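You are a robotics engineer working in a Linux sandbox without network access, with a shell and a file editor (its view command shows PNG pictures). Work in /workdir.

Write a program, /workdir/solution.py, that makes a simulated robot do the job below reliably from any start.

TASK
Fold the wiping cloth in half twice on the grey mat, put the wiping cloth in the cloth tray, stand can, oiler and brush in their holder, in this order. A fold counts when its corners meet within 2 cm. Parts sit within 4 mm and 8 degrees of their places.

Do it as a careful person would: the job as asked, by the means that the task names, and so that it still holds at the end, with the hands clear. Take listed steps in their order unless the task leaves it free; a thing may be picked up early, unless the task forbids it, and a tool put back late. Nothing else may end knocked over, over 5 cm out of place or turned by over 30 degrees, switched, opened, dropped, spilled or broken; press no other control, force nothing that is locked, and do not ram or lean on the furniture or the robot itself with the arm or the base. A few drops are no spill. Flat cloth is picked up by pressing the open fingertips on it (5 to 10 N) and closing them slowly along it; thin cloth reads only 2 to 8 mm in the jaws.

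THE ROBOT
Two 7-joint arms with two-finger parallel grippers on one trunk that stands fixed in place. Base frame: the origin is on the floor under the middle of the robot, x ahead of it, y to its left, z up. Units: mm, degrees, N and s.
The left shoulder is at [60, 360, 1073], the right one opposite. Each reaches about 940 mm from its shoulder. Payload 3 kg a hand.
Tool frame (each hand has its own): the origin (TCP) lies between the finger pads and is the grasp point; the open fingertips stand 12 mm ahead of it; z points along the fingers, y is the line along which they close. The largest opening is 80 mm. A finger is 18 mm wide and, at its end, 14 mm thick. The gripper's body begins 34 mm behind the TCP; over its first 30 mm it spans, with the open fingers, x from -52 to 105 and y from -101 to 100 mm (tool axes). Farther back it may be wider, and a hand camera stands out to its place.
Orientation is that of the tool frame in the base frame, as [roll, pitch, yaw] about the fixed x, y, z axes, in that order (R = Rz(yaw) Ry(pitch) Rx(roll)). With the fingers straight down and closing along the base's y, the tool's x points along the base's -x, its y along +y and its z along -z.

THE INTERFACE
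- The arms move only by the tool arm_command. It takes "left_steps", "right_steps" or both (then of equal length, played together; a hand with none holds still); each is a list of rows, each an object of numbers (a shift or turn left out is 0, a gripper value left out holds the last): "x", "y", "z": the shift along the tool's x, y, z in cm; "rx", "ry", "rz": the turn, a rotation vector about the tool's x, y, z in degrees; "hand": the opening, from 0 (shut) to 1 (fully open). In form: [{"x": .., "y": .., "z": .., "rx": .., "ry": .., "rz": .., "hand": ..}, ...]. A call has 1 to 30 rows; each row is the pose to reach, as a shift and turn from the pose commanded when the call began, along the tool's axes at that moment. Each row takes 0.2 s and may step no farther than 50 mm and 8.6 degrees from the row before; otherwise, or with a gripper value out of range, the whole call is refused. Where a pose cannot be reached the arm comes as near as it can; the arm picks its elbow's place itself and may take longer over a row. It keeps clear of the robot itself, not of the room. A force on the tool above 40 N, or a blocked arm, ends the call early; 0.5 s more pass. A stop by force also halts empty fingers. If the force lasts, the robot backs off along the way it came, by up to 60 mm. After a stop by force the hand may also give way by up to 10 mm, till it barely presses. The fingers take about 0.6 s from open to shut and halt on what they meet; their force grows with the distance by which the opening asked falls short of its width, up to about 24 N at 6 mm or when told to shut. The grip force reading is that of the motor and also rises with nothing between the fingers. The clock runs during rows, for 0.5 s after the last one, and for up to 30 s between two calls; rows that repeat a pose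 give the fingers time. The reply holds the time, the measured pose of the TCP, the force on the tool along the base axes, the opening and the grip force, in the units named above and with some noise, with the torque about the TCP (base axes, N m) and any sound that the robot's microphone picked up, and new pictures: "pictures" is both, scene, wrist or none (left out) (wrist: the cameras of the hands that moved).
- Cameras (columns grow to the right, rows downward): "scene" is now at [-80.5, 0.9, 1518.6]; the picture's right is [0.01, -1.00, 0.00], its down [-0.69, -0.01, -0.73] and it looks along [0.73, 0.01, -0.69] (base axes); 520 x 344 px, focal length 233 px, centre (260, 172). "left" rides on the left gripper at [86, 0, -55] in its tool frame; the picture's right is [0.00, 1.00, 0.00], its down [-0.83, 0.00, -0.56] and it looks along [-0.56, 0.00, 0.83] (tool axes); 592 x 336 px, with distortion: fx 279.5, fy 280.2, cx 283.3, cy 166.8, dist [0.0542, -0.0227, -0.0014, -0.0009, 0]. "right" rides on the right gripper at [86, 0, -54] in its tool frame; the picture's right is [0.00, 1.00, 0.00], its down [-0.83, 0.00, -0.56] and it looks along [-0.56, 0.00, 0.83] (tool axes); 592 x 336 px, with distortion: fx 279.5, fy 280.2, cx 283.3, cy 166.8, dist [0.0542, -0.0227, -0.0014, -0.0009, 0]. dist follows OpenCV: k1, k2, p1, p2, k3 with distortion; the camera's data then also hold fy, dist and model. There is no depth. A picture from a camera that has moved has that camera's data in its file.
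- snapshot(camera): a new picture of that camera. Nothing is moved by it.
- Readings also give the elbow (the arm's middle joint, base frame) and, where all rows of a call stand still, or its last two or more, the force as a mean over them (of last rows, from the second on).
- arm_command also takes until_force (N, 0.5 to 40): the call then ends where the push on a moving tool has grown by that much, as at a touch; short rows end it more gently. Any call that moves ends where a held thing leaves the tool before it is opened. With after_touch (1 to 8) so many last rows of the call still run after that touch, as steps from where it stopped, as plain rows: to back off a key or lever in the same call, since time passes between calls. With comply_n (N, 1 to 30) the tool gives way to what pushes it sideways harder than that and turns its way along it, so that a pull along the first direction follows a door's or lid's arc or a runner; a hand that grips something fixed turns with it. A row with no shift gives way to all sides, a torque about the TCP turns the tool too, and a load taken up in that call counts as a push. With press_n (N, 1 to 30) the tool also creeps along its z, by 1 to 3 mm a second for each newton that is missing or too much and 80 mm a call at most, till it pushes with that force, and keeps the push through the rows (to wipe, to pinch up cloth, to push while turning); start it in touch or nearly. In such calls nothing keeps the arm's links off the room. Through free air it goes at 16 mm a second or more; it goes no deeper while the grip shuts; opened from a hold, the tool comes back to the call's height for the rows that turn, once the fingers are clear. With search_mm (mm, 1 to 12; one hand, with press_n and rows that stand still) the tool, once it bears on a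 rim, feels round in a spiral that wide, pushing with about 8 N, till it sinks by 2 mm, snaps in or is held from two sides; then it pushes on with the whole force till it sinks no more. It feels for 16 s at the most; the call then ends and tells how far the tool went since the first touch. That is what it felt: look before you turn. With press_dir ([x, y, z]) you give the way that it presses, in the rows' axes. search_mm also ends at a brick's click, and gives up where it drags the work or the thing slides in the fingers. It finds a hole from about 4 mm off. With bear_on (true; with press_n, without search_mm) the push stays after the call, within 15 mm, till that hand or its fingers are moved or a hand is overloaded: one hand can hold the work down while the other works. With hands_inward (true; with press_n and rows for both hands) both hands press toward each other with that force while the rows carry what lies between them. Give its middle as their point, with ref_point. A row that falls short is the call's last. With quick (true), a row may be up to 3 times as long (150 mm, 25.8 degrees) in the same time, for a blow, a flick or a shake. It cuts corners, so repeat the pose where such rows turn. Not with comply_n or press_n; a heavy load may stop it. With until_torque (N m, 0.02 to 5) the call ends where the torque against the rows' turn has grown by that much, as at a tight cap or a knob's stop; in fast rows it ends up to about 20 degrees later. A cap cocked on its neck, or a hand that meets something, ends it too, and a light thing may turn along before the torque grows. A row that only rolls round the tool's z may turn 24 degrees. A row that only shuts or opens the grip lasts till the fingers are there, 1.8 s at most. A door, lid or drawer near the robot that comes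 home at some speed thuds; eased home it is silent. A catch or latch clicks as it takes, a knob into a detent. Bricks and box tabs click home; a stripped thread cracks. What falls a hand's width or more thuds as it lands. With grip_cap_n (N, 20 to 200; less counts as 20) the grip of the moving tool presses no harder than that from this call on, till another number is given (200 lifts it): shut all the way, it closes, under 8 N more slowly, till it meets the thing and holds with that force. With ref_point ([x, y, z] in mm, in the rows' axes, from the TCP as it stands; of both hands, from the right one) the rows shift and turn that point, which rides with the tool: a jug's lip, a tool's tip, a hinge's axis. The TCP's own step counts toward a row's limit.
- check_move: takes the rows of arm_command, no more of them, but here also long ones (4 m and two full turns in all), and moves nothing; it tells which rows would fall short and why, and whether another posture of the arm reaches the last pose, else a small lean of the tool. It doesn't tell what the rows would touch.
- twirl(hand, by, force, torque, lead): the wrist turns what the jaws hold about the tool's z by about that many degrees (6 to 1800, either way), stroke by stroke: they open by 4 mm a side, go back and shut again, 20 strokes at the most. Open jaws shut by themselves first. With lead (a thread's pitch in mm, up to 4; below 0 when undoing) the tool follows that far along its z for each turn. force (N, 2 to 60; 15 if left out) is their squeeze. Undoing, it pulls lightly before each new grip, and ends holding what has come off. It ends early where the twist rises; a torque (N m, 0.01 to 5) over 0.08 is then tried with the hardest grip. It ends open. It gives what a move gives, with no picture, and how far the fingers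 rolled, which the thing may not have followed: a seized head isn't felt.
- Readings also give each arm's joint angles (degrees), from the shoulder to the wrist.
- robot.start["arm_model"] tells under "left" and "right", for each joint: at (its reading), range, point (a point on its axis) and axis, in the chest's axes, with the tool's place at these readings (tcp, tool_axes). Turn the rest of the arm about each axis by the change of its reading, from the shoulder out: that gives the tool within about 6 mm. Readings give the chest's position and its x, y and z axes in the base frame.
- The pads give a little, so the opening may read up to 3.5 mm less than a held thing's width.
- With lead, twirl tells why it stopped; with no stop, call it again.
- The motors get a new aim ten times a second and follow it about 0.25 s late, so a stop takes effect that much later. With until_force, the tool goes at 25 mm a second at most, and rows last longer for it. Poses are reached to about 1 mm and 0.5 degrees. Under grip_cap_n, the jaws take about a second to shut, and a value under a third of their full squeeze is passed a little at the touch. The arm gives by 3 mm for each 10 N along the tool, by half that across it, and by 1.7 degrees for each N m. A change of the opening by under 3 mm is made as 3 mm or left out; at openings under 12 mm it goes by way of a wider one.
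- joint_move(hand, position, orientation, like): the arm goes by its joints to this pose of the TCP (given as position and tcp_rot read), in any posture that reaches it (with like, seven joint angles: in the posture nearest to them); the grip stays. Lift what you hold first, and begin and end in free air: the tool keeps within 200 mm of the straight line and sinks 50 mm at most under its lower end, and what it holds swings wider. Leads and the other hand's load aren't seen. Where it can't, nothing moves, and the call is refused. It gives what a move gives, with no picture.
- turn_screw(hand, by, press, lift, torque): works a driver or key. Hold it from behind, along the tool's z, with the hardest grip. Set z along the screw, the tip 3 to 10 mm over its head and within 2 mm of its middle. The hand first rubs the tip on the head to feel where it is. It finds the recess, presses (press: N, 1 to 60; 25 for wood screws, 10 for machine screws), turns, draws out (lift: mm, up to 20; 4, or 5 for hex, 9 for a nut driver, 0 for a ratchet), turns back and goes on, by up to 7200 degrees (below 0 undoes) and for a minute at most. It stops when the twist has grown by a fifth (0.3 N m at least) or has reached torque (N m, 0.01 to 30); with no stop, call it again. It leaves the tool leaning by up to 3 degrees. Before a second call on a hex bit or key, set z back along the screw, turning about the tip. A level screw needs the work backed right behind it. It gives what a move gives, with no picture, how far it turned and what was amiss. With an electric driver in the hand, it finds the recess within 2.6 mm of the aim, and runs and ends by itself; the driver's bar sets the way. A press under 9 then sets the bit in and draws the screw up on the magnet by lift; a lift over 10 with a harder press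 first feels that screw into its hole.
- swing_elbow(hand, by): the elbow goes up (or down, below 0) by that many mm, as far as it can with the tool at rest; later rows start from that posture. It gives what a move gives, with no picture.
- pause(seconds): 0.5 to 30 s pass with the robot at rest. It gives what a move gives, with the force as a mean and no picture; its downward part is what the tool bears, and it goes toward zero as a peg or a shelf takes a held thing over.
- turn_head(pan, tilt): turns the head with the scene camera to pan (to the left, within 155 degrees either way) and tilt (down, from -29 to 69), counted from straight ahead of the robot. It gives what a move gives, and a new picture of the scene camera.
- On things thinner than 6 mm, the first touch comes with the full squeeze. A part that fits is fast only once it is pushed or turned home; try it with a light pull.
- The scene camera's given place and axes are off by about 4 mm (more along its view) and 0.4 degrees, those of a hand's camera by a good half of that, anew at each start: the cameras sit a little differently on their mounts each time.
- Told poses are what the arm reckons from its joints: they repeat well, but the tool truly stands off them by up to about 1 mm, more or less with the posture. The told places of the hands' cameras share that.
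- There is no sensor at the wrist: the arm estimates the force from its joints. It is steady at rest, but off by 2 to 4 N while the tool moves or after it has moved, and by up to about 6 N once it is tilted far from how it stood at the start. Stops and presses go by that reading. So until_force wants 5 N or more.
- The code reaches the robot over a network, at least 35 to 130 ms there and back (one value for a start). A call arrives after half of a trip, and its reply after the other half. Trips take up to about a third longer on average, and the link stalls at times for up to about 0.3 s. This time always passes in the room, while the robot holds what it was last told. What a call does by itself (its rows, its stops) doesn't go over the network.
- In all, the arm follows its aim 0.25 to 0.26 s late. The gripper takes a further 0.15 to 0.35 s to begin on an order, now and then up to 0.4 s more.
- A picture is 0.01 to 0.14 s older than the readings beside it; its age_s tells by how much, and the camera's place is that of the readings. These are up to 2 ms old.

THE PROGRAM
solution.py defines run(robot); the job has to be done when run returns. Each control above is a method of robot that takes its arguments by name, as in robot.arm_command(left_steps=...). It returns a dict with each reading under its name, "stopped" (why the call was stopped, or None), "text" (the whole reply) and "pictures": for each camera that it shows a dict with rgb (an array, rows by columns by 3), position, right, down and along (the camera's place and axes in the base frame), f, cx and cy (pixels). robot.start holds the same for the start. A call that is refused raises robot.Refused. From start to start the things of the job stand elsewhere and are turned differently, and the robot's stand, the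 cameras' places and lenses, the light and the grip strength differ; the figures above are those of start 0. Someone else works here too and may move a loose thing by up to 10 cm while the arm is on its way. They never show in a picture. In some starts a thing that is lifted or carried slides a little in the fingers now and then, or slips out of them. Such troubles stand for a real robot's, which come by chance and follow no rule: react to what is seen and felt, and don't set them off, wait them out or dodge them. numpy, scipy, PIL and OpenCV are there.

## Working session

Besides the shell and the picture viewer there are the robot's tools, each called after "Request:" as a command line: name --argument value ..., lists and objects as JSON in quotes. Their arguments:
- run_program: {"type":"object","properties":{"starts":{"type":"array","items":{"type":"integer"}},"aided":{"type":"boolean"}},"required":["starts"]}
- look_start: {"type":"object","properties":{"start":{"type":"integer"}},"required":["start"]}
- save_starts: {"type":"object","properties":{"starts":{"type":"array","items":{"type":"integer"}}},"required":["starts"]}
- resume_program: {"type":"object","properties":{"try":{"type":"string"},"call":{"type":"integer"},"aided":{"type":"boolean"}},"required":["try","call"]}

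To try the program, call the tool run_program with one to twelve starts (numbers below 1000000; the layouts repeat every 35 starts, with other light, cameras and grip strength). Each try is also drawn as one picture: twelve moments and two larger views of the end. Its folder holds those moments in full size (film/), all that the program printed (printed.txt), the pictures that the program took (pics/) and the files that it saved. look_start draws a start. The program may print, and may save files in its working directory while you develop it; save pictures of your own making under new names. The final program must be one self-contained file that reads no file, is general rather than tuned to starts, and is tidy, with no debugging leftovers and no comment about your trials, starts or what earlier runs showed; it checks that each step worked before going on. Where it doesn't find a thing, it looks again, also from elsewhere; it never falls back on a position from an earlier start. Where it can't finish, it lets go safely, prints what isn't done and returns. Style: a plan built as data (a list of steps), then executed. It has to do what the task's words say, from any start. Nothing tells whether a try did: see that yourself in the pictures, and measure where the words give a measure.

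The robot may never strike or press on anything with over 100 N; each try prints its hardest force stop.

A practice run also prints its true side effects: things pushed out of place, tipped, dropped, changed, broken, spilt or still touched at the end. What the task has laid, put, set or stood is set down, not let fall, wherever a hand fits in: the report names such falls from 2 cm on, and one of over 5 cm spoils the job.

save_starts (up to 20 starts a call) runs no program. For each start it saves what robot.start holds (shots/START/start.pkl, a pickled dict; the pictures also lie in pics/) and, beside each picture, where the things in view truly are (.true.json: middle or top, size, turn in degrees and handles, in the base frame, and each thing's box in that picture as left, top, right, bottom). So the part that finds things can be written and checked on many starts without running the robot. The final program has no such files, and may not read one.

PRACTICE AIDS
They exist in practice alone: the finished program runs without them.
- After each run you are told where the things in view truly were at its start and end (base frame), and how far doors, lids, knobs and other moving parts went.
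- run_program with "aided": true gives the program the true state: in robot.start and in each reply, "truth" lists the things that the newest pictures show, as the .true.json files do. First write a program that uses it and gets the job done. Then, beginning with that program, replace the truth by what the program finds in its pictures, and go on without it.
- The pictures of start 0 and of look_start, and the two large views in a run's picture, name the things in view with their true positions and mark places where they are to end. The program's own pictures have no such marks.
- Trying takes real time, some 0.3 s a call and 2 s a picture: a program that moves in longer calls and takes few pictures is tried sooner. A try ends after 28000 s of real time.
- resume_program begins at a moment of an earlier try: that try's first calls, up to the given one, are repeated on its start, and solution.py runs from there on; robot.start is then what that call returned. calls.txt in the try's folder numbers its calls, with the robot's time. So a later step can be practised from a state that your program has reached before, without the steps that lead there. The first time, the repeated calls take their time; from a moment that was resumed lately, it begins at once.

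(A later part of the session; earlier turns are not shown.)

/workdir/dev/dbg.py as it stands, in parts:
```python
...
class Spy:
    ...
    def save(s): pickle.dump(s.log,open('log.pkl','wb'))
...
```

Request:
run_program --starts '[75,76,77,78,79,80,81,82,83,84,85,86]' --aided true

```text
start 75: the program ran to its end; ended at 620 s after 260 calls; force stops 0; side effects: none; picture: runs/055_start75/film.png
truly, at the start (base frame, mm): wiping cloth middle [765.0, 195.0, 742.0], its own corners [[604.0, 327.0, 741.0], [633.0, 33.0, 741.0], [926.0, 79.0, 741.0], [899.0, 343.0, 741.0]], 95% lying open; grey mat top [760.0, 200.0, 740.0], turned -90.0 degrees; cloth tray top [818.0, -135.0, 744.0], turned -90.0 degrees; cleaner can middle [646.0, -328.0, 802.0], turned -85.0 degrees; oiler middle [732.0, -332.0, 792.0], turned -68.0 degrees; dusting brush middle [739.0, -285.0, 799.0], turned -76.0 degrees; cloth tray middle [818.0, -135.0, 755.0], turned -90.0 degrees
truly, at the end (base frame, mm): wiping cloth middle [818.0, -131.0, 748.0], its own corners [[741.0, -197.0, 747.0], [739.0, -195.0, 750.0], [741.0, -194.0, 751.0], [749.0, -198.0, 745.0]], 26% lying open; grey mat top [760.0, 200.0, 740.0], turned -90.0 degrees; cloth tray top [818.0, -135.0, 744.0], turned -90.0 degrees; cleaner can middle [641.0, -84.0, 808.0], turned -87.0 degrees; oiler middle [642.0, -143.0, 798.0], turned 5.0 degrees; dusting brush middle [642.0, -192.0, 805.0], turned -61.0 degrees
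SLIP can held [ 644. -254.  897.]
SLIP oiler held [ 643. -249.  870.]
UP oiler [ 641. -250.  754.] -105 -0.0
fold 4 fold 10 put  12 [550.6 -16.7]

start 76: the program ran to its end; ended at 468 s after 201 calls; force stops 0; side effects: none; picture: runs/055_start76/film.png
truly, at the start (base frame, mm): wiping cloth middle [765.0, 195.0, 742.0], its own corners [[604.0, 327.0, 741.0], [633.0, 33.0, 741.0], [926.0, 79.0, 741.0], [899.0, 343.0, 741.0]], 95% lying open; grey mat top [760.0, 200.0, 740.0], turned -90.0 degrees; cloth tray top [818.0, -135.0, 744.0], turned -90.0 degrees; cleaner can middle [593.0, -320.0, 802.0], turned -77.0 degrees; oiler middle [790.0, -349.0, 792.0], turned -107.0 degrees; dusting brush middle [780.0, -280.0, 799.0], turned -112.0 degrees
truly, at the end (base frame, mm): wiping cloth middle [817.0, -134.0, 748.0], its own corners [[739.0, -198.0, 747.0], [739.0, -200.0, 749.0], [740.0, -197.0, 750.0], [749.0, -199.0, 745.0]], 26% lying open; grey mat top [760.0, 200.0, 740.0], turned -90.0 degrees; cloth tray top [818.0, -135.0, 744.0], turned -90.0 degrees; cleaner can middle [642.0, -84.0, 808.0], turned -77.0 degrees; oiler middle [642.0, -143.0, 798.0], turned -93.0 degrees; dusting brush middle [642.0, -193.0, 805.0], turned -96.0 degrees
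fold 6 fold 8 put  11 [549.9 -15. ]

start 77: the program ran to its end; ended at 484 s after 208 calls; force stops 0; side effects: none; picture: runs/055_start77/film.png
truly, at the start (base frame, mm): wiping cloth middle [765.0, 195.0, 742.0], its own corners [[604.0, 327.0, 741.0], [633.0, 33.0, 741.0], [926.0, 79.0, 741.0], [899.0, 343.0, 741.0]], 95% lying open; grey mat top [760.0, 200.0, 740.0], turned -90.0 degrees; cloth tray top [818.0, -135.0, 744.0], turned -90.0 degrees; cleaner can middle [611.0, -287.0, 802.0], turned -114.0 degrees; oiler middle [692.0, -314.0, 792.0], turned -59.0 degrees; dusting brush middle [764.0, -346.0, 799.0], turned -54.0 degrees
truly, at the end (base frame, mm): wiping cloth middle [818.0, -135.0, 748.0], its own corners [[741.0, -198.0, 747.0], [738.0, -199.0, 749.0], [740.0, -197.0, 750.0], [747.0, -199.0, 745.0]], 26% lying open; grey mat top [760.0, 200.0, 740.0], turned -90.0 degrees; cloth tray top [818.0, -135.0, 744.0], turned -90.0 degrees; cleaner can middle [642.0, -83.0, 808.0], turned -114.0 degrees; oiler middle [642.0, -143.0, 798.0], turned -28.0 degrees; dusting brush middle [642.0, -192.0, 805.0], turned -39.0 degrees
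fold 4 fold 6 put  10 [550.7 -14.8]

start 78: the program ran to its end; ended at 606 s after 258 calls; force stops 0; side effects: none; picture: runs/055_start78/film.png
truly, at the start (base frame, mm): wiping cloth middle [765.0, 195.0, 742.0], its own corners [[604.0, 327.0, 741.0], [633.0, 33.0, 741.0], [926.0, 79.0, 741.0], [899.0, 343.0, 741.0]], 95% lying open; grey mat top [760.0, 200.0, 740.0], turned -90.0 degrees; cloth tray top [818.0, -135.0, 744.0], turned -90.0 degrees; cleaner can middle [646.0, -303.0, 802.0], turned -76.0 degrees; oiler middle [798.0, -352.0, 792.0], turned -103.0 degrees; dusting brush middle [818.0, -302.0, 799.0], turned -71.0 degrees
truly, at the end (base frame, mm): wiping cloth middle [816.0, -135.0, 748.0], its own corners [[741.0, -199.0, 747.0], [739.0, -202.0, 749.0], [741.0, -200.0, 750.0], [748.0, -201.0, 745.0]], 26% lying open; grey mat top [760.0, 200.0, 740.0], turned -90.0 degrees; cloth tray top [818.0, -135.0, 744.0], turned -90.0 degrees; cleaner can middle [642.0, -84.0, 808.0], turned -76.0 degrees; oiler middle [642.0, -144.0, 798.0], turned -77.0 degrees; dusting brush middle [642.0, -192.0, 805.0], turned -13.0 degrees
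SLIP oiler out [ 768. -334.  834.]
SLIP brush held [ 642. -248.  875.]
UP brush [ 649. -253.  752.] -105 -0.0
fold 4 fold 6 put  10 [549.7 -15.1]

start 79: the program ran to its end; ended at 736 s after 264 calls; force stops 0; side effects: none; picture: runs/055_start79/film.png
truly, at the start (base frame, mm): wiping cloth middle [765.0, 195.0, 742.0], its own corners [[604.0, 327.0, 741.0], [633.0, 33.0, 741.0], [926.0, 79.0, 741.0], [899.0, 343.0, 741.0]], 95% lying open; grey mat top [760.0, 200.0, 740.0], turned -90.0 degrees; cloth tray top [818.0, -135.0, 744.0], turned -90.0 degrees; cleaner can middle [641.0, -308.0, 802.0], turned -69.0 degrees; oiler middle [719.0, -327.0, 792.0], turned -75.0 degrees; dusting brush middle [799.0, -278.0, 799.0], turned -113.0 degrees; cloth tray middle [818.0, -135.0, 755.0], turned -90.0 degrees
truly, at the end (base frame, mm): wiping cloth middle [822.0, -137.0, 748.0], its own corners [[749.0, -207.0, 747.0], [749.0, -208.0, 749.0], [752.0, -205.0, 751.0], [756.0, -207.0, 745.0]], 26% lying open; grey mat top [760.0, 200.0, 740.0], turned -90.0 degrees; cloth tray top [818.0, -135.0, 744.0], turned -90.0 degrees; cleaner can middle [642.0, -261.0, 804.0], turned -68.0 degrees; oiler middle [719.0, -327.0, 792.0], turned -75.0 degrees; dusting brush middle [799.0, -278.0, 799.0], turned -113.0 degrees; cloth tray middle [818.0, -135.0, 755.0], turned -90.0 degrees
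SLIP can out [ 642. -256.  897.]
STILL False can at [ 642.  -261.   741.5] tilt 5 err [-1.   0.3 -1.2] 0.0
STILL False can at [ 642.  -261.   741.5] tilt 5 err [-1.   0.2 -1.2] 0.0
STILL False can at [ 642.  -261.   741.5] tilt 5 err [-0.9  0.6 -1.2] 0.0
STILL False can at [ 642.  -261.   741.5] tilt 5 err [-0.8  0.2 -1.2] 0.0
STILL False can at [ 642.  -261.   741.5] tilt 5 err [-1.   0.8 -1.2] 0.0
STILL False can at [ 642.  -261.   741.5] tilt 5 err [-0.8  0.2 -1.2] 0.0
STILL False can at [ 642.  -261.   741.5] tilt 5 err [-0.9  0.4 -1.2] 0.0
STILL False can at [ 642.  -261.   741.5] tilt 5 err [-0.9  0.2 -1.2] 0.0
STILL False can at [ 642.  -261.   741.5] tilt 5 err [-0.9  0.2 -1.2] 0.0
STILL False can at [ 642.  -261.   741.5] tilt 5 err [-0.9  0.4 -1.2] 0.0
STILL False can at [ 642.  -261.   741.5] tilt 5 err [-0.9  0.6 -1.2] 0.0
STILL False can at [ 642.  -261.   741.5] tilt 5 err [-0.8  0.4 -1.2] 0.0
STILL False can at [ 642.  -261.   741.5] tilt 5 err [-0.9  0.4 -1.2] 0.0
ERROR stand the can in the holder Failed('the can keeps getting away')
fold 5 fold 10 put  8 [550.7 -15.3]

start 80: the program ran to its end; ended at 455 s after 201 calls; force stops 0; side effects: none; picture: runs/055_start80/film.png
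truly, at the start (base frame, mm): wiping cloth middle [765.0, 195.0, 742.0], its own corners [[604.0, 327.0, 741.0], [633.0, 33.0, 741.0], [926.0, 79.0, 741.0], [899.0, 343.0, 741.0]], 95% lying open; grey mat top [760.0, 200.0, 740.0], turned -90.0 degrees; cloth tray top [818.0, -135.0, 744.0], turned -90.0 degrees; cleaner can middle [596.0, -272.0, 802.0], turned -82.0 degrees; oiler middle [614.0, -340.0, 792.0], turned -60.0 degrees; dusting brush middle [753.0, -283.0, 799.0], turned -121.0 degrees; cloth tray middle [818.0, -135.0, 755.0], turned -90.0 degrees
truly, at the end (base frame, mm): wiping cloth middle [818.0, -132.0, 748.0], its own corners [[741.0, -196.0, 747.0], [739.0, -197.0, 749.0], [741.0, -195.0, 750.0], [748.0, -196.0, 745.0]], 26% lying open; grey mat top [760.0, 200.0, 740.0], turned -90.0 degrees; cloth tray top [818.0, -135.0, 744.0], turned -90.0 degrees; cleaner can middle [643.0, -84.0, 808.0], turned -82.0 degrees; oiler middle [642.0, -144.0, 798.0], turned -30.0 degrees; dusting brush middle [642.0, -193.0, 805.0], turned -106.0 degrees
fold 4 fold 8 put  10 [549.3 -16.2]

start 81: the program ran to its end; ended at 478 s after 209 calls; force stops 0; side effects: none; picture: runs/055_start81/film.png
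truly, at the start (base frame, mm): wiping cloth middle [765.0, 195.0, 742.0], its own corners [[604.0, 327.0, 741.0], [633.0, 33.0, 741.0], [926.0, 79.0, 741.0], [899.0, 343.0, 741.0]], 95% lying open; grey mat top [760.0, 200.0, 740.0], turned -90.0 degrees; cloth tray top [818.0, -135.0, 744.0], turned -90.0 degrees; cleaner can middle [666.0, -322.0, 802.0], turned -116.0 degrees; oiler middle [604.0, -308.0, 792.0], turned -100.0 degrees; dusting brush middle [852.0, -298.0, 799.0], turned -61.0 degrees
truly, at the end (base frame, mm): wiping cloth middle [817.0, -133.0, 748.0], its own corners [[745.0, -200.0, 747.0], [741.0, -204.0, 748.0], [742.0, -201.0, 750.0], [748.0, -199.0, 745.0]], 26% lying open; grey mat top [760.0, 200.0, 740.0], turned -90.0 degrees; cloth tray top [818.0, -135.0, 744.0], turned -90.0 degrees; cleaner can middle [641.0, -83.0, 808.0], turned -116.0 degrees; oiler middle [642.0, -144.0, 798.0], turned -70.0 degrees; dusting brush middle [641.0, -193.0, 805.0], turned -45.0 degrees
fold 6 fold 7 put  9 [549.9 -14.4]

start 82: the program ran to its end; ended at 471 s after 208 calls; force stops 0; side effects: none; picture: runs/055_start82/film.png
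truly, at the start (base frame, mm): wiping cloth middle [765.0, 195.0, 742.0], its own corners [[604.0, 327.0, 741.0], [633.0, 33.0, 741.0], [926.0, 79.0, 741.0], [899.0, 343.0, 741.0]], 95% lying open; grey mat top [760.0, 200.0, 740.0], turned -90.0 degrees; cloth tray top [818.0, -135.0, 744.0], turned -90.0 degrees; cleaner can middle [626.0, -275.0, 802.0], turned -117.0 degrees; oiler middle [839.0, -296.0, 792.0], turned -81.0 degrees; dusting brush middle [744.0, -302.0, 799.0], turned -112.0 degrees
truly, at the end (base frame, mm): wiping cloth middle [819.0, -134.0, 748.0], its own corners [[746.0, -202.0, 747.0], [741.0, -201.0, 749.0], [742.0, -199.0, 750.0], [751.0, -202.0, 745.0]], 26% lying open; grey mat top [760.0, 200.0, 740.0], turned -90.0 degrees; cloth tray top [818.0, -135.0, 744.0], turned -90.0 degrees; cleaner can middle [641.0, -83.0, 808.0], turned -118.0 degrees; oiler middle [641.0, -143.0, 798.0], turned -65.0 degrees; dusting brush middle [642.0, -192.0, 805.0], turned -97.0 degrees
fold 5 fold 6 put  11 [548.8 -12.4]

start 83: the program ran to its end; ended at 501 s after 219 calls; force stops 0; side effects: none; picture: runs/055_start83/film.png
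truly, at the start (base frame, mm): wiping cloth middle [765.0, 195.0, 742.0], its own corners [[604.0, 327.0, 741.0], [633.0, 33.0, 741.0], [926.0, 79.0, 741.0], [899.0, 343.0, 741.0]], 95% lying open; grey mat top [760.0, 200.0, 740.0], turned -90.0 degrees; cloth tray top [818.0, -135.0, 744.0], turned -90.0 degrees; cleaner can middle [667.0, -315.0, 802.0], turned -75.0 degrees; oiler middle [729.0, -295.0, 792.0], turned -84.0 degrees; dusting brush middle [820.0, -296.0, 799.0], turned -110.0 degrees
truly, at the end (base frame, mm): wiping cloth middle [817.0, -135.0, 748.0], its own corners [[747.0, -202.0, 747.0], [739.0, -204.0, 749.0], [740.0, -202.0, 750.0], [749.0, -201.0, 745.0]], 26% lying open; grey mat top [760.0, 200.0, 740.0], turned -90.0 degrees; cloth tray top [818.0, -135.0, 744.0], turned -90.0 degrees; cleaner can middle [642.0, -84.0, 808.0], turned -78.0 degrees; oiler middle [641.0, -144.0, 798.0], turned -54.0 degrees; dusting brush middle [641.0, -193.0, 805.0], turned -95.0 degrees
SLIP can out [ 670. -256.  896.]
fold 4 fold 7 put  11 [549.6 -14.4]

start 84: the program ran to its end; ended at 464 s after 201 calls; force stops 0; side effects: none; picture: runs/055_start84/film.png
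truly, at the start (base frame, mm): wiping cloth middle [765.0, 195.0, 742.0], its own corners [[604.0, 327.0, 741.0], [633.0, 33.0, 741.0], [926.0, 79.0, 741.0], [899.0, 343.0, 741.0]], 95% lying open; grey mat top [760.0, 200.0, 740.0], turned -90.0 degrees; cloth tray top [818.0, -135.0, 744.0], turned -90.0 degrees; cleaner can middle [647.0, -322.0, 802.0], turned -111.0 degrees; oiler middle [720.0, -322.0, 792.0], turned -84.0 degrees; dusting brush middle [839.0, -337.0, 799.0], turned -66.0 degrees
truly, at the end (base frame, mm): wiping cloth middle [816.0, -134.0, 748.0], its own corners [[740.0, -198.0, 747.0], [738.0, -202.0, 749.0], [741.0, -200.0, 750.0], [747.0, -199.0, 745.0]], 26% lying open; grey mat top [760.0, 200.0, 740.0], turned -90.0 degrees; cloth tray top [818.0, -135.0, 744.0], turned -90.0 degrees; cleaner can middle [642.0, -83.0, 808.0], turned -111.0 degrees; oiler middle [641.0, -143.0, 798.0], turned -54.0 degrees; dusting brush middle [642.0, -192.0, 805.0], turned -51.0 degrees
fold 7 fold 8 put  10 [548.7 -13.4]

start 85: the program ran to its end; ended at 74 s after 36 calls; force stops 0; side effects: none; picture: runs/055_start85/film.png
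truly, at the start (base frame, mm): wiping cloth middle [765.0, 195.0, 742.0], its own corners [[604.0, 327.0, 741.0], [633.0, 33.0, 741.0], [926.0, 79.0, 741.0], [899.0, 343.0, 741.0]], 95% lying open; grey mat top [760.0, 200.0, 740.0], turned -90.0 degrees; cloth tray top [818.0, -135.0, 744.0], turned -90.0 degrees; cleaner can middle [666.0, -292.0, 802.0], turned -66.0 degrees; oiler middle [717.0, -353.0, 792.0], turned -80.0 degrees; dusting brush middle [766.0, -354.0, 799.0], turned -57.0 degrees; cloth tray middle [818.0, -135.0, 755.0], turned -90.0 degrees
truly, at the end (base frame, mm): wiping cloth middle [765.0, 195.0, 742.0], its own corners [[604.0, 327.0, 741.0], [633.0, 33.0, 741.0], [926.0, 79.0, 741.0], [899.0, 343.0, 741.0]], 95% lying open; grey mat top [760.0, 200.0, 740.0], turned -90.0 degrees; cloth tray top [818.0, -135.0, 744.0], turned -90.0 degrees; cleaner can middle [666.0, -292.0, 802.0], turned -66.0 degrees; oiler middle [717.0, -353.0, 792.0], turned -80.0 degrees; dusting brush middle [766.0, -354.0, 799.0], turned -57.0 degrees; cloth tray middle [818.0, -135.0, 755.0], turned -90.0 degrees
ERROR measure the mat Failed("cannot make out the mat's edges")

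start 86: the program ran to its end; ended at 516 s after 222 calls; force stops 0; side effects: none; picture: runs/055_start86/film.png
truly, at the start (base frame, mm): wiping cloth middle [765.0, 195.0, 742.0], its own corners [[604.0, 327.0, 741.0], [633.0, 33.0, 741.0], [926.0, 79.0, 741.0], [899.0, 343.0, 741.0]], 95% lying open; grey mat top [760.0, 200.0, 740.0], turned -90.0 degrees; cloth tray top [818.0, -135.0, 744.0], turned -90.0 degrees; cleaner can middle [598.0, -321.0, 802.0], turned -83.0 degrees; oiler middle [674.0, -321.0, 792.0], turned -127.0 degrees; dusting brush middle [830.0, -333.0, 799.0], turned -92.0 degrees; cloth tray middle [818.0, -135.0, 755.0], turned -90.0 degrees
truly, at the end (base frame, mm): wiping cloth middle [814.0, -134.0, 748.0], its own corners [[737.0, -198.0, 747.0], [735.0, -199.0, 749.0], [737.0, -197.0, 751.0], [745.0, -199.0, 745.0]], 26% lying open; grey mat top [760.0, 200.0, 740.0], turned -90.0 degrees; cloth tray top [818.0, -135.0, 744.0], turned -90.0 degrees; cleaner can middle [641.0, -83.0, 808.0], turned -83.0 degrees; oiler middle [641.0, -143.0, 798.0], turned -59.0 degrees; dusting brush middle [641.0, -192.0, 805.0], turned -77.0 degrees
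SLIP oiler held [ 642. -250.  869.]
fold 5 fold 7 put  11 [549.7 -14.3]
```

```bash
cd /workdir; grep -v "taken\|picture" runs/055_start85/log.txt | cut -c1-200 | head -40; ls runs/055_start85/pics | head -20; ls runs/055_start79/pics/*right.png | tail -3; python - <<'EOF'
from PIL import Image
import glob
f=sorted(glob.glob('/workdir/runs/055_start85/pics/*.png'))
ims=[Image.open(x) for x in f if 'scene' in x][:2]+[Image.open(x) for x in f if 'left' in x][1:5]
W=Image.new('RGB',(592*2,344*3))
for i,im in enumerate(ims): W.paste(im,(592*(i%2),344*(i//2)))
W.save('/tmp/v85.png')
EOF
```

```text
STEP survey the bench
[1] survey_bench>park>swing t=1.5  
[2] survey_bench>park>swing t=3.8  
[3] survey_bench>scene t=4.9  
STEP measure the mat
[4] look>travel t=9.7  | l [ 656.6  -15.  1106.8    0.   -10.1    0. ] F[-2.8, -2.0, -2.3] e=196 o=80.1 g=0.1 
[6] look>travel t=13.2  | l [ 564.8 -221.8  972.6   50.    10.1    0.1] F[-0.3, 0.3, -1.3] e=134 o=80.1 g=0.1 
[8] look>travel t=16.2  | l [ 506.3 -166.   953.1    0.1   20.1   -0.1] F[-1.1, -1.0, 0.6] e=244 o=80.1 g=0.0 
[10] look>travel t=20.1  | l [ 548.2 -154.7  982.6  -88.7   -1.2   -0.2] F[0.4, -2.2, -2.3] e=202 o=80.1 g=0.1 
[11] look>travel t=23.9  | l [ 584.8 -144.9 1007.2 -165.   -20.1   -0.3] F[-0.2, -1.1, -1.0] e=212 o=80.1 g=0.1 
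[13] look>travel t=27.9  | l [ 708.1  -44.4 1031.   -90.    -0.1   -0.1] F[-2.8, -2.2, -3.0] e=152 o=80.1 g=0.0 
   fit [750.41, -27.76, 744.12, -2.28, 394.22, 434.69, 0.39, 0.13, 0.16, -0.01, 0.03, 0.01] 0.39
[15] look>travel t=34.1  | l [ 659.4  -27.2 1106.2   19.8  -10.1    0.1] F[-2.1, -2.1, -2.6] e=196 o=80.1 g=0.1 
[17] look>travel t=37.0  | l [ 566.8 -225.7  972.8   40.    10.    -0.1] F[0.1, 0.1, -3.0] e=137 o=80.1 g=0.0 
[19] look>travel t=39.3  | l [ 514.4 -211.2  953.    20.2   20.    -0.1] F[-0.2, -2.1, -3.1] e=203 o=80.1 g=0.0 
[21] look>travel t=43.1  | l [ 554.8 -182.   982.   -68.4   -1.5    0.2] F[-1.4, -2.4, -2.1] e=178 o=80.1 g=0.0 
[22] look>travel t=46.9  | l [ 589.9 -156.1 1008.3 -144.7  -19.9   -0.1] F[-0.6, -1.6, -1.7] e=185 o=80.1 g=0.0 
[24] look>travel t=51.0  | l [ 683.3  -48.6 1030.7  -70.1   -0.1    0.3] F[-1.3, -1.8, -1.3] e=180 o=80.1 g=0.0 
   fit [753.2, -27.19, 740.95, -1.37, 396.98, 428.73, -0.68, -0.3, -0.26, 0.03, -0.06, -0.01] 0.53
[26] look>travel t=57.2  | l [ 663.7  -35.4 1106.6   35.1  -10.     0. ] F[-0.5, -0.4, -5.2] e=197 o=80.1 g=0.0 
[28] look>travel t=60.1  | l [ 566.7 -225.5  972.8   40.    10.    -0.1] F[-1.8, -0.1, -2.4] e=137 o=80.1 g=0.1 
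[30] look>travel t=62.0  | l [ 532.3 -241.1  954.6   35.2   19.4   -0. ] F[-0.4, -1.0, -1.7] e=148 o=80.1 g=0.1 
[32] look>travel t=65.9  | l [ 565.8 -198.7  982.8  -53.4   -1.7   -0.1] F[-1.7, -1.5, -2.4] e=152 o=80.1 g=0.1 
[33] look>travel t=69.7  | l [ 595.7 -162.1 1008.1 -129.9  -20.1    0.1] F[-1.8, -1.3, -0.9] e=159 o=80.1 g=0.0 
[35] look>travel t=73.7  | l [ 666.9  -57.3 1031.2  -54.9    0.3   -0. ] F[-0.5, -2.0, -0.4] e=192 o=80.1 g=0.1 
   fit [736.97, -38.87, 767.89, -0.74, 380.77, 408.34, -0.88, -0.31, -0.28, 0.03, -0.06, 0.0] 0.57
Traceback (most recent call last):
  File "solution.py", line 1507, in run
    log('STEP',name); step(job,*details)
                      ~~~~^^^^^^^^^^^^^^
  File "solution.py", line 665, in measure_mat
    raise Failed("cannot make out the mat's edges")
<run_path>.Failed: cannot make out the mat's edges

ERROR measure the mat Failed("cannot make out the mat's edges")

000_left.json
000_left.png
000_right.json
000_right.png
000_scene.json
000_scene.png
003_scene.json
003_scene.png
005_left.json
005_left.png
008_left.json
008_left.png
010_left.json
010_left.png
014_left.json
014_left.png
017_left.json
017_left.png
020_left.json
020_left.png
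runs/055_start79/pics/303_right.png
runs/055_start79/pics/306_right.png
runs/055_start79/pics/308_right.png
```

View /tmp/v85.png

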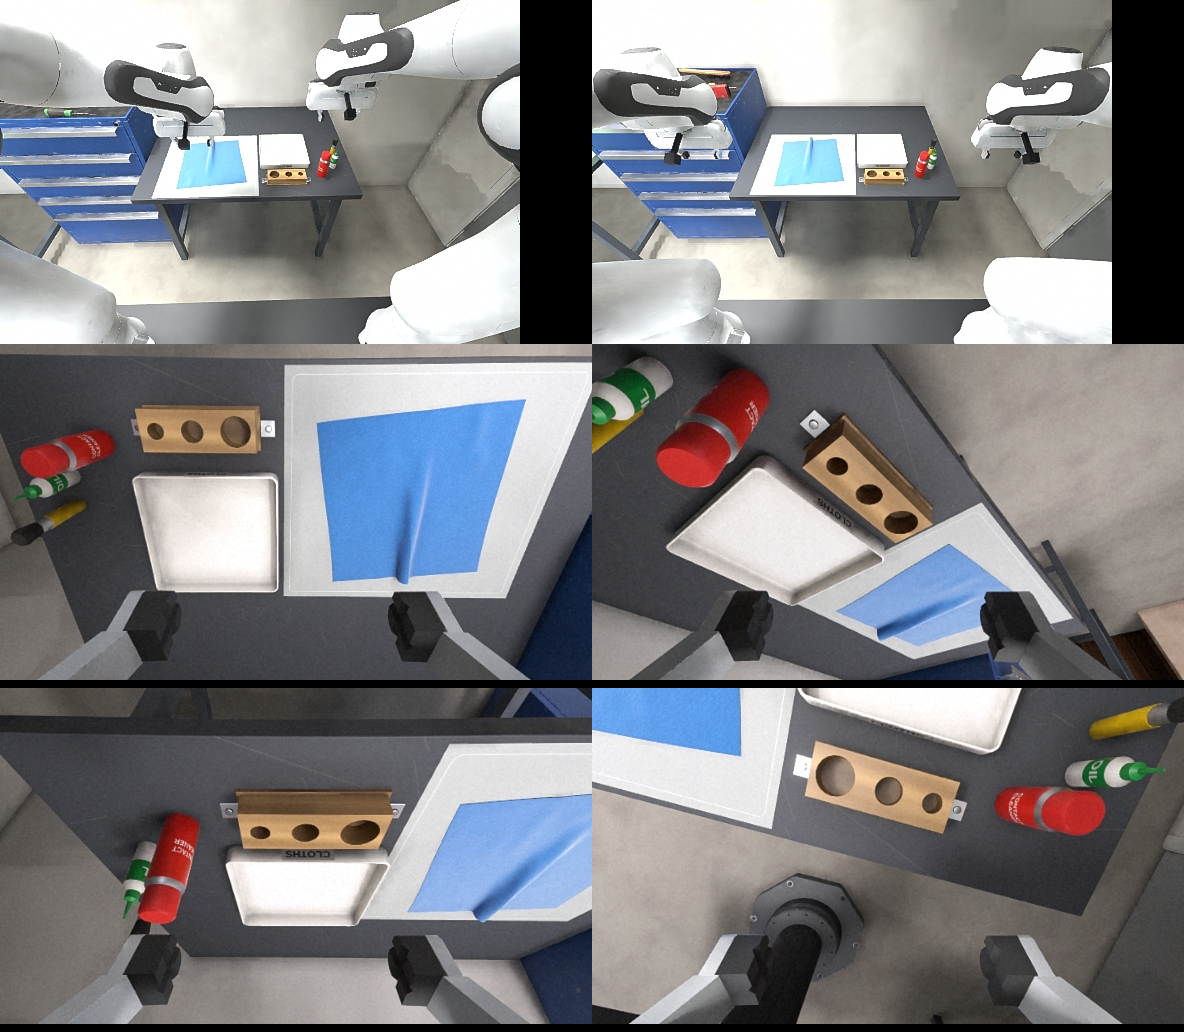

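```bash
cd /workdir; ls; wc -l src/*; cat src/a_base.py src/b_arms.py
```

```text
dev
pics
runs
shots
solution.py
src
start0
survey.py
   80 src/a_base.py
  129 src/b_arms.py
  161 src/c_vision.py
  142 src/d_tools.py
  217 src/e_job.py
  258 src/f_cloth.py
  397 src/g_stand.py
   49 src/h_plan.py
 1433 total
"""Fold the wiping cloth twice, put it in its tray, stand can, oiler and brush in their holder.

Lengths are in mm, angles in degrees, places in the robot's base frame.
"""
import itertools
import re
from contextlib import suppress
from dataclasses import dataclass, replace

import cv2
import numpy as np
from scipy.ndimage import gaussian_filter1d, map_coordinates
from scipy.optimize import least_squares
from scipy.spatial.transform import Rotation

HANDS = ("left", "right")
SIDE = {"left": 1, "right": -1}
UP = np.array([0.0, 0.0, 1.0])
FINGERS_DOWN = np.diag([-1.0, 1.0, -1.0])
FULL_OPENING = 80.0
FINGER_WIDTH = 18.0
TIP = 12.0  # the fingertips stand this far ahead of the TCP


class Failed(Exception):
    """A step did not work."""


class OutOfReach(Failed):
    """An arm fell short of a pose."""


class Slipped(Failed):
    """A carried tool has left the fingers, or no longer sits well in them."""


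# ---------------------------------------------------------------- geometry

def vec(*values):
    return np.array(values, float)


def norm(v):
    return np.linalg.norm(v, axis=-1)


def unit(v):
    return v / norm(v)[..., None]


def heading(v):
    return np.degrees(np.arctan2(v[1], v[0]))


def towards(angle):
    return vec(np.cos(np.radians(angle)), np.sin(np.radians(angle)))


def at_height(xy, z):
    xy = np.asarray(xy, float)[..., :2]
    return np.concatenate([xy, np.broadcast_to(z, xy.shape[:-1])[..., None]], axis=-1)


def pose(xy, z, yaw=0.0, lean=0.0, roll=0.0):
    """A hand pose. At yaw 0 the hand's camera is on the robot's side and the jaws close along y;
    lean tips the hand toward its camera, roll swings the fingertips to its left."""
    return vec(xy[0], xy[1], z, yaw, lean, roll)


def tool_axes(p):
    return Rotation.from_euler("ZYX", [p[3], -p[4], p[5]], degrees=True).as_matrix() @ FINGERS_DOWN


def shifted(p, by):
    return p + np.r_[by, np.zeros(6 - len(by))]


def raised(p, by):
    return shifted(p, by * UP)


# ---------------------------------------------------------------- moving the arms

def in_steps(goals, step, turn):
    """The poses after the first, with more put between so that no step is too long."""
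    result = []
    for a, b in zip(goals, goals[1:]):
        count = max(norm((b - a)[:, :3]).max() / step, abs(b - a)[:, 3:].sum(-1).max() / turn)
        result.extend(np.linspace(a, b, max(1, int(np.ceil(count - 0.04))) + 1)[1:])
    return result


class Arms:
    """Moves the hands along straight lines between poses and keeps the newest readings."""

    def __init__(self, robot):
        self.robot = robot
        self.readings = dict(robot.start)
        self.tool_width = None  # of the tool that the right hand carries
        self.aim = {h: pose((0, 0), 0) for h in HANDS}  # the pose that each hand was last told
        self.aim = {h: self.where(h) for h in HANDS}
        chest = vec(*robot.start["chest position"])
        self.shoulder = {h: chest + robot.start["arm_model"][h]["point"][0] for h in HANDS}

    def where(self, hand):
        rotation = Rotation.from_euler("xyz", self.readings[hand + "_tcp_rot"], degrees=True).as_matrix()
        yaw, pitch, roll = Rotation.from_matrix(rotation @ FINGERS_DOWN).as_euler("ZYX", degrees=True)
        yaw += 360 * round((self.aim[hand][3] - yaw) / 360)
        return vec(*self.readings[hand + "_position"], yaw, -pitch, roll)

    def opening(self, hand):
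        return self.readings[hand + "_opening"]

    def grip_force(self, hand):
        return self.readings[hand + "_grasp_force"]

    def holds(self, hand):
        return self.grip_force(hand) > 2.5 and self.opening(hand) > 1.5

    def wrist(self, hand, p):
        """Where the forearm ends for a pose of the hand."""
        along = tool_axes(p)[:, 2]
        arm = p[:3] - 210 * along - self.shoulder[hand]
        return self.shoulder[hand] + arm - 88 * unit(arm - (arm @ along) * along)

    def reaches(self, hand, p):
        """Whether the wrist is within the arm's length and its last joint within its range."""
        arm = self.wrist(hand, p) - self.shoulder[hand]
        return norm(arm) < 702 and -105 < (heading(arm) - p[3]) * SIDE[hand] < 190

    def can_pass(self, hand, poses):
        """Asks the robot whether the arm gets through the poses from its present posture."""
        goals = in_steps([p[None] for p in (self.aim[hand], *poses)], 60, 15)
        rows = [self.row(hand, goals[i][0], None) for i in np.linspace(0, len(goals) - 1, min(len(goals), 30)).astype(int)]
        return "fall short" not in self.robot.check_move(**{hand + "_steps": rows})["text"]

    def row(self, hand, goal, opening):
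        inverse = tool_axes(self.aim[hand]).T
        shift = inverse @ (goal[:3] - self.aim[hand][:3]) / 10
        turn = Rotation.from_matrix(inverse @ tool_axes(goal)).as_rotvec(degrees=True)
        row = dict(zip(("x", "y", "z", "rx", "ry", "rz"), map(float, [*shift, *turn])))
        if opening is not None:
            row["hand"] = float(np.clip(opening / FULL_OPENING, 0, 1))
        return row

    def command(self, goals, openings, **options):
        """One arm_command. Returns how many rows ran and why it stopped, or None."""
        reply = self.robot.arm_command(**{h + "_steps": [self.row(h, *row) for row in zip(poses, openings)]
                                          for h, poses in goals.items()}, **options)
        self.readings.update(reply)
        stop, short = reply["stopped"], "out of reach" in reply["text"]
        at_row = re.search(r"row (\d+)", reply["text"] if short else stop or "")
        done = int(np.clip(int(at_row.group(1)), 1, len(openings))) if at_row else len(openings)
        for hand, poses in goals.items():
            self.aim[hand] = poses[done - 1].copy()
            miss = self.where(hand) - self.aim[hand]
            self.aim[hand] += miss * (1 if stop or short or options or norm(miss[:3]) > 2 else 0.3)
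        if self.tool_width and (self.opening("right") < self.tool_width - 5 or "left the tool" in (stop or "")):
            raise Slipped("it slipped out of the fingers")
        if short:
            raise OutOfReach("a pose is out of the arm's reach")
        return done, stop

    def move(self, paths, opening=None, step=40.0, turn=7.5, rest=0, **options):
        """Takes each hand through its poses, all in step. Returns True where a guarded move
        (until_force) ended at a touch; any other stop by force fails."""
        hands = list(paths)
        goals = np.stack([np.atleast_2d(paths[h]) for h in hands], axis=1)
        goals = [*goals, *[goals[-1]] * rest]
        while goals:
            goals = in_steps([np.array([self.aim[h] for h in hands]), *goals], step, turn)
            size = int(np.ceil(len(goals) / np.ceil(len(goals) / 30)))
            done, stop = self.command(dict(zip(hands, np.stack(goals[:size], axis=1))), [opening] * size, **options)
            goals = goals[done:]
            if stop and "left the tool" not in stop:
                if "until_force" in options:
                    return True
                raise Failed(f"the arm was stopped ({stop})")
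        return False

    def lift(self, hands, by, **options):
        return self.move({h: raised(self.aim[h], by) for h in hands}, **options)

    def swing(self, hand, goal, posture):
        """Takes a hand through free air by its joints, to end with them as near to posture as may be.
        Where no way is found, it tries again from nearer the goal."""
        turn = Rotation.from_matrix(tool_axes(goal)).as_euler("xyz", degrees=True).tolist()
        for _ in range(6):
            try:
                reply = self.robot.joint_move(hand=hand, position=goal[:3].tolist(), orientation=turn, like=list(posture))
            except self.robot.Refused:
                self.move({hand: shifted(self.aim[hand], (goal - self.aim[hand])[:3] / 4 + 15 * UP)})
                continue
            self.readings.update(reply)
            self.aim[hand] = goal.copy()
            if not reply["stopped"] and norm(self.where(hand)[:3] - goal[:3]) < 4:
                return
            self.aim[hand] = self.where(hand)
            if reply["stopped"]:
                break
        raise Failed("the arm finds no way to its next posture")

    def jaws(self, hands, openings, **options):
        """Runs the jaws through the openings with the hands at rest."""
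        openings = list(openings)
        while openings:
            done, stop = self.command({h: [self.aim[h]] * len(openings) for h in hands}, openings, **options)
            openings = openings[done:] if stop and "left the tool" in stop else []
```

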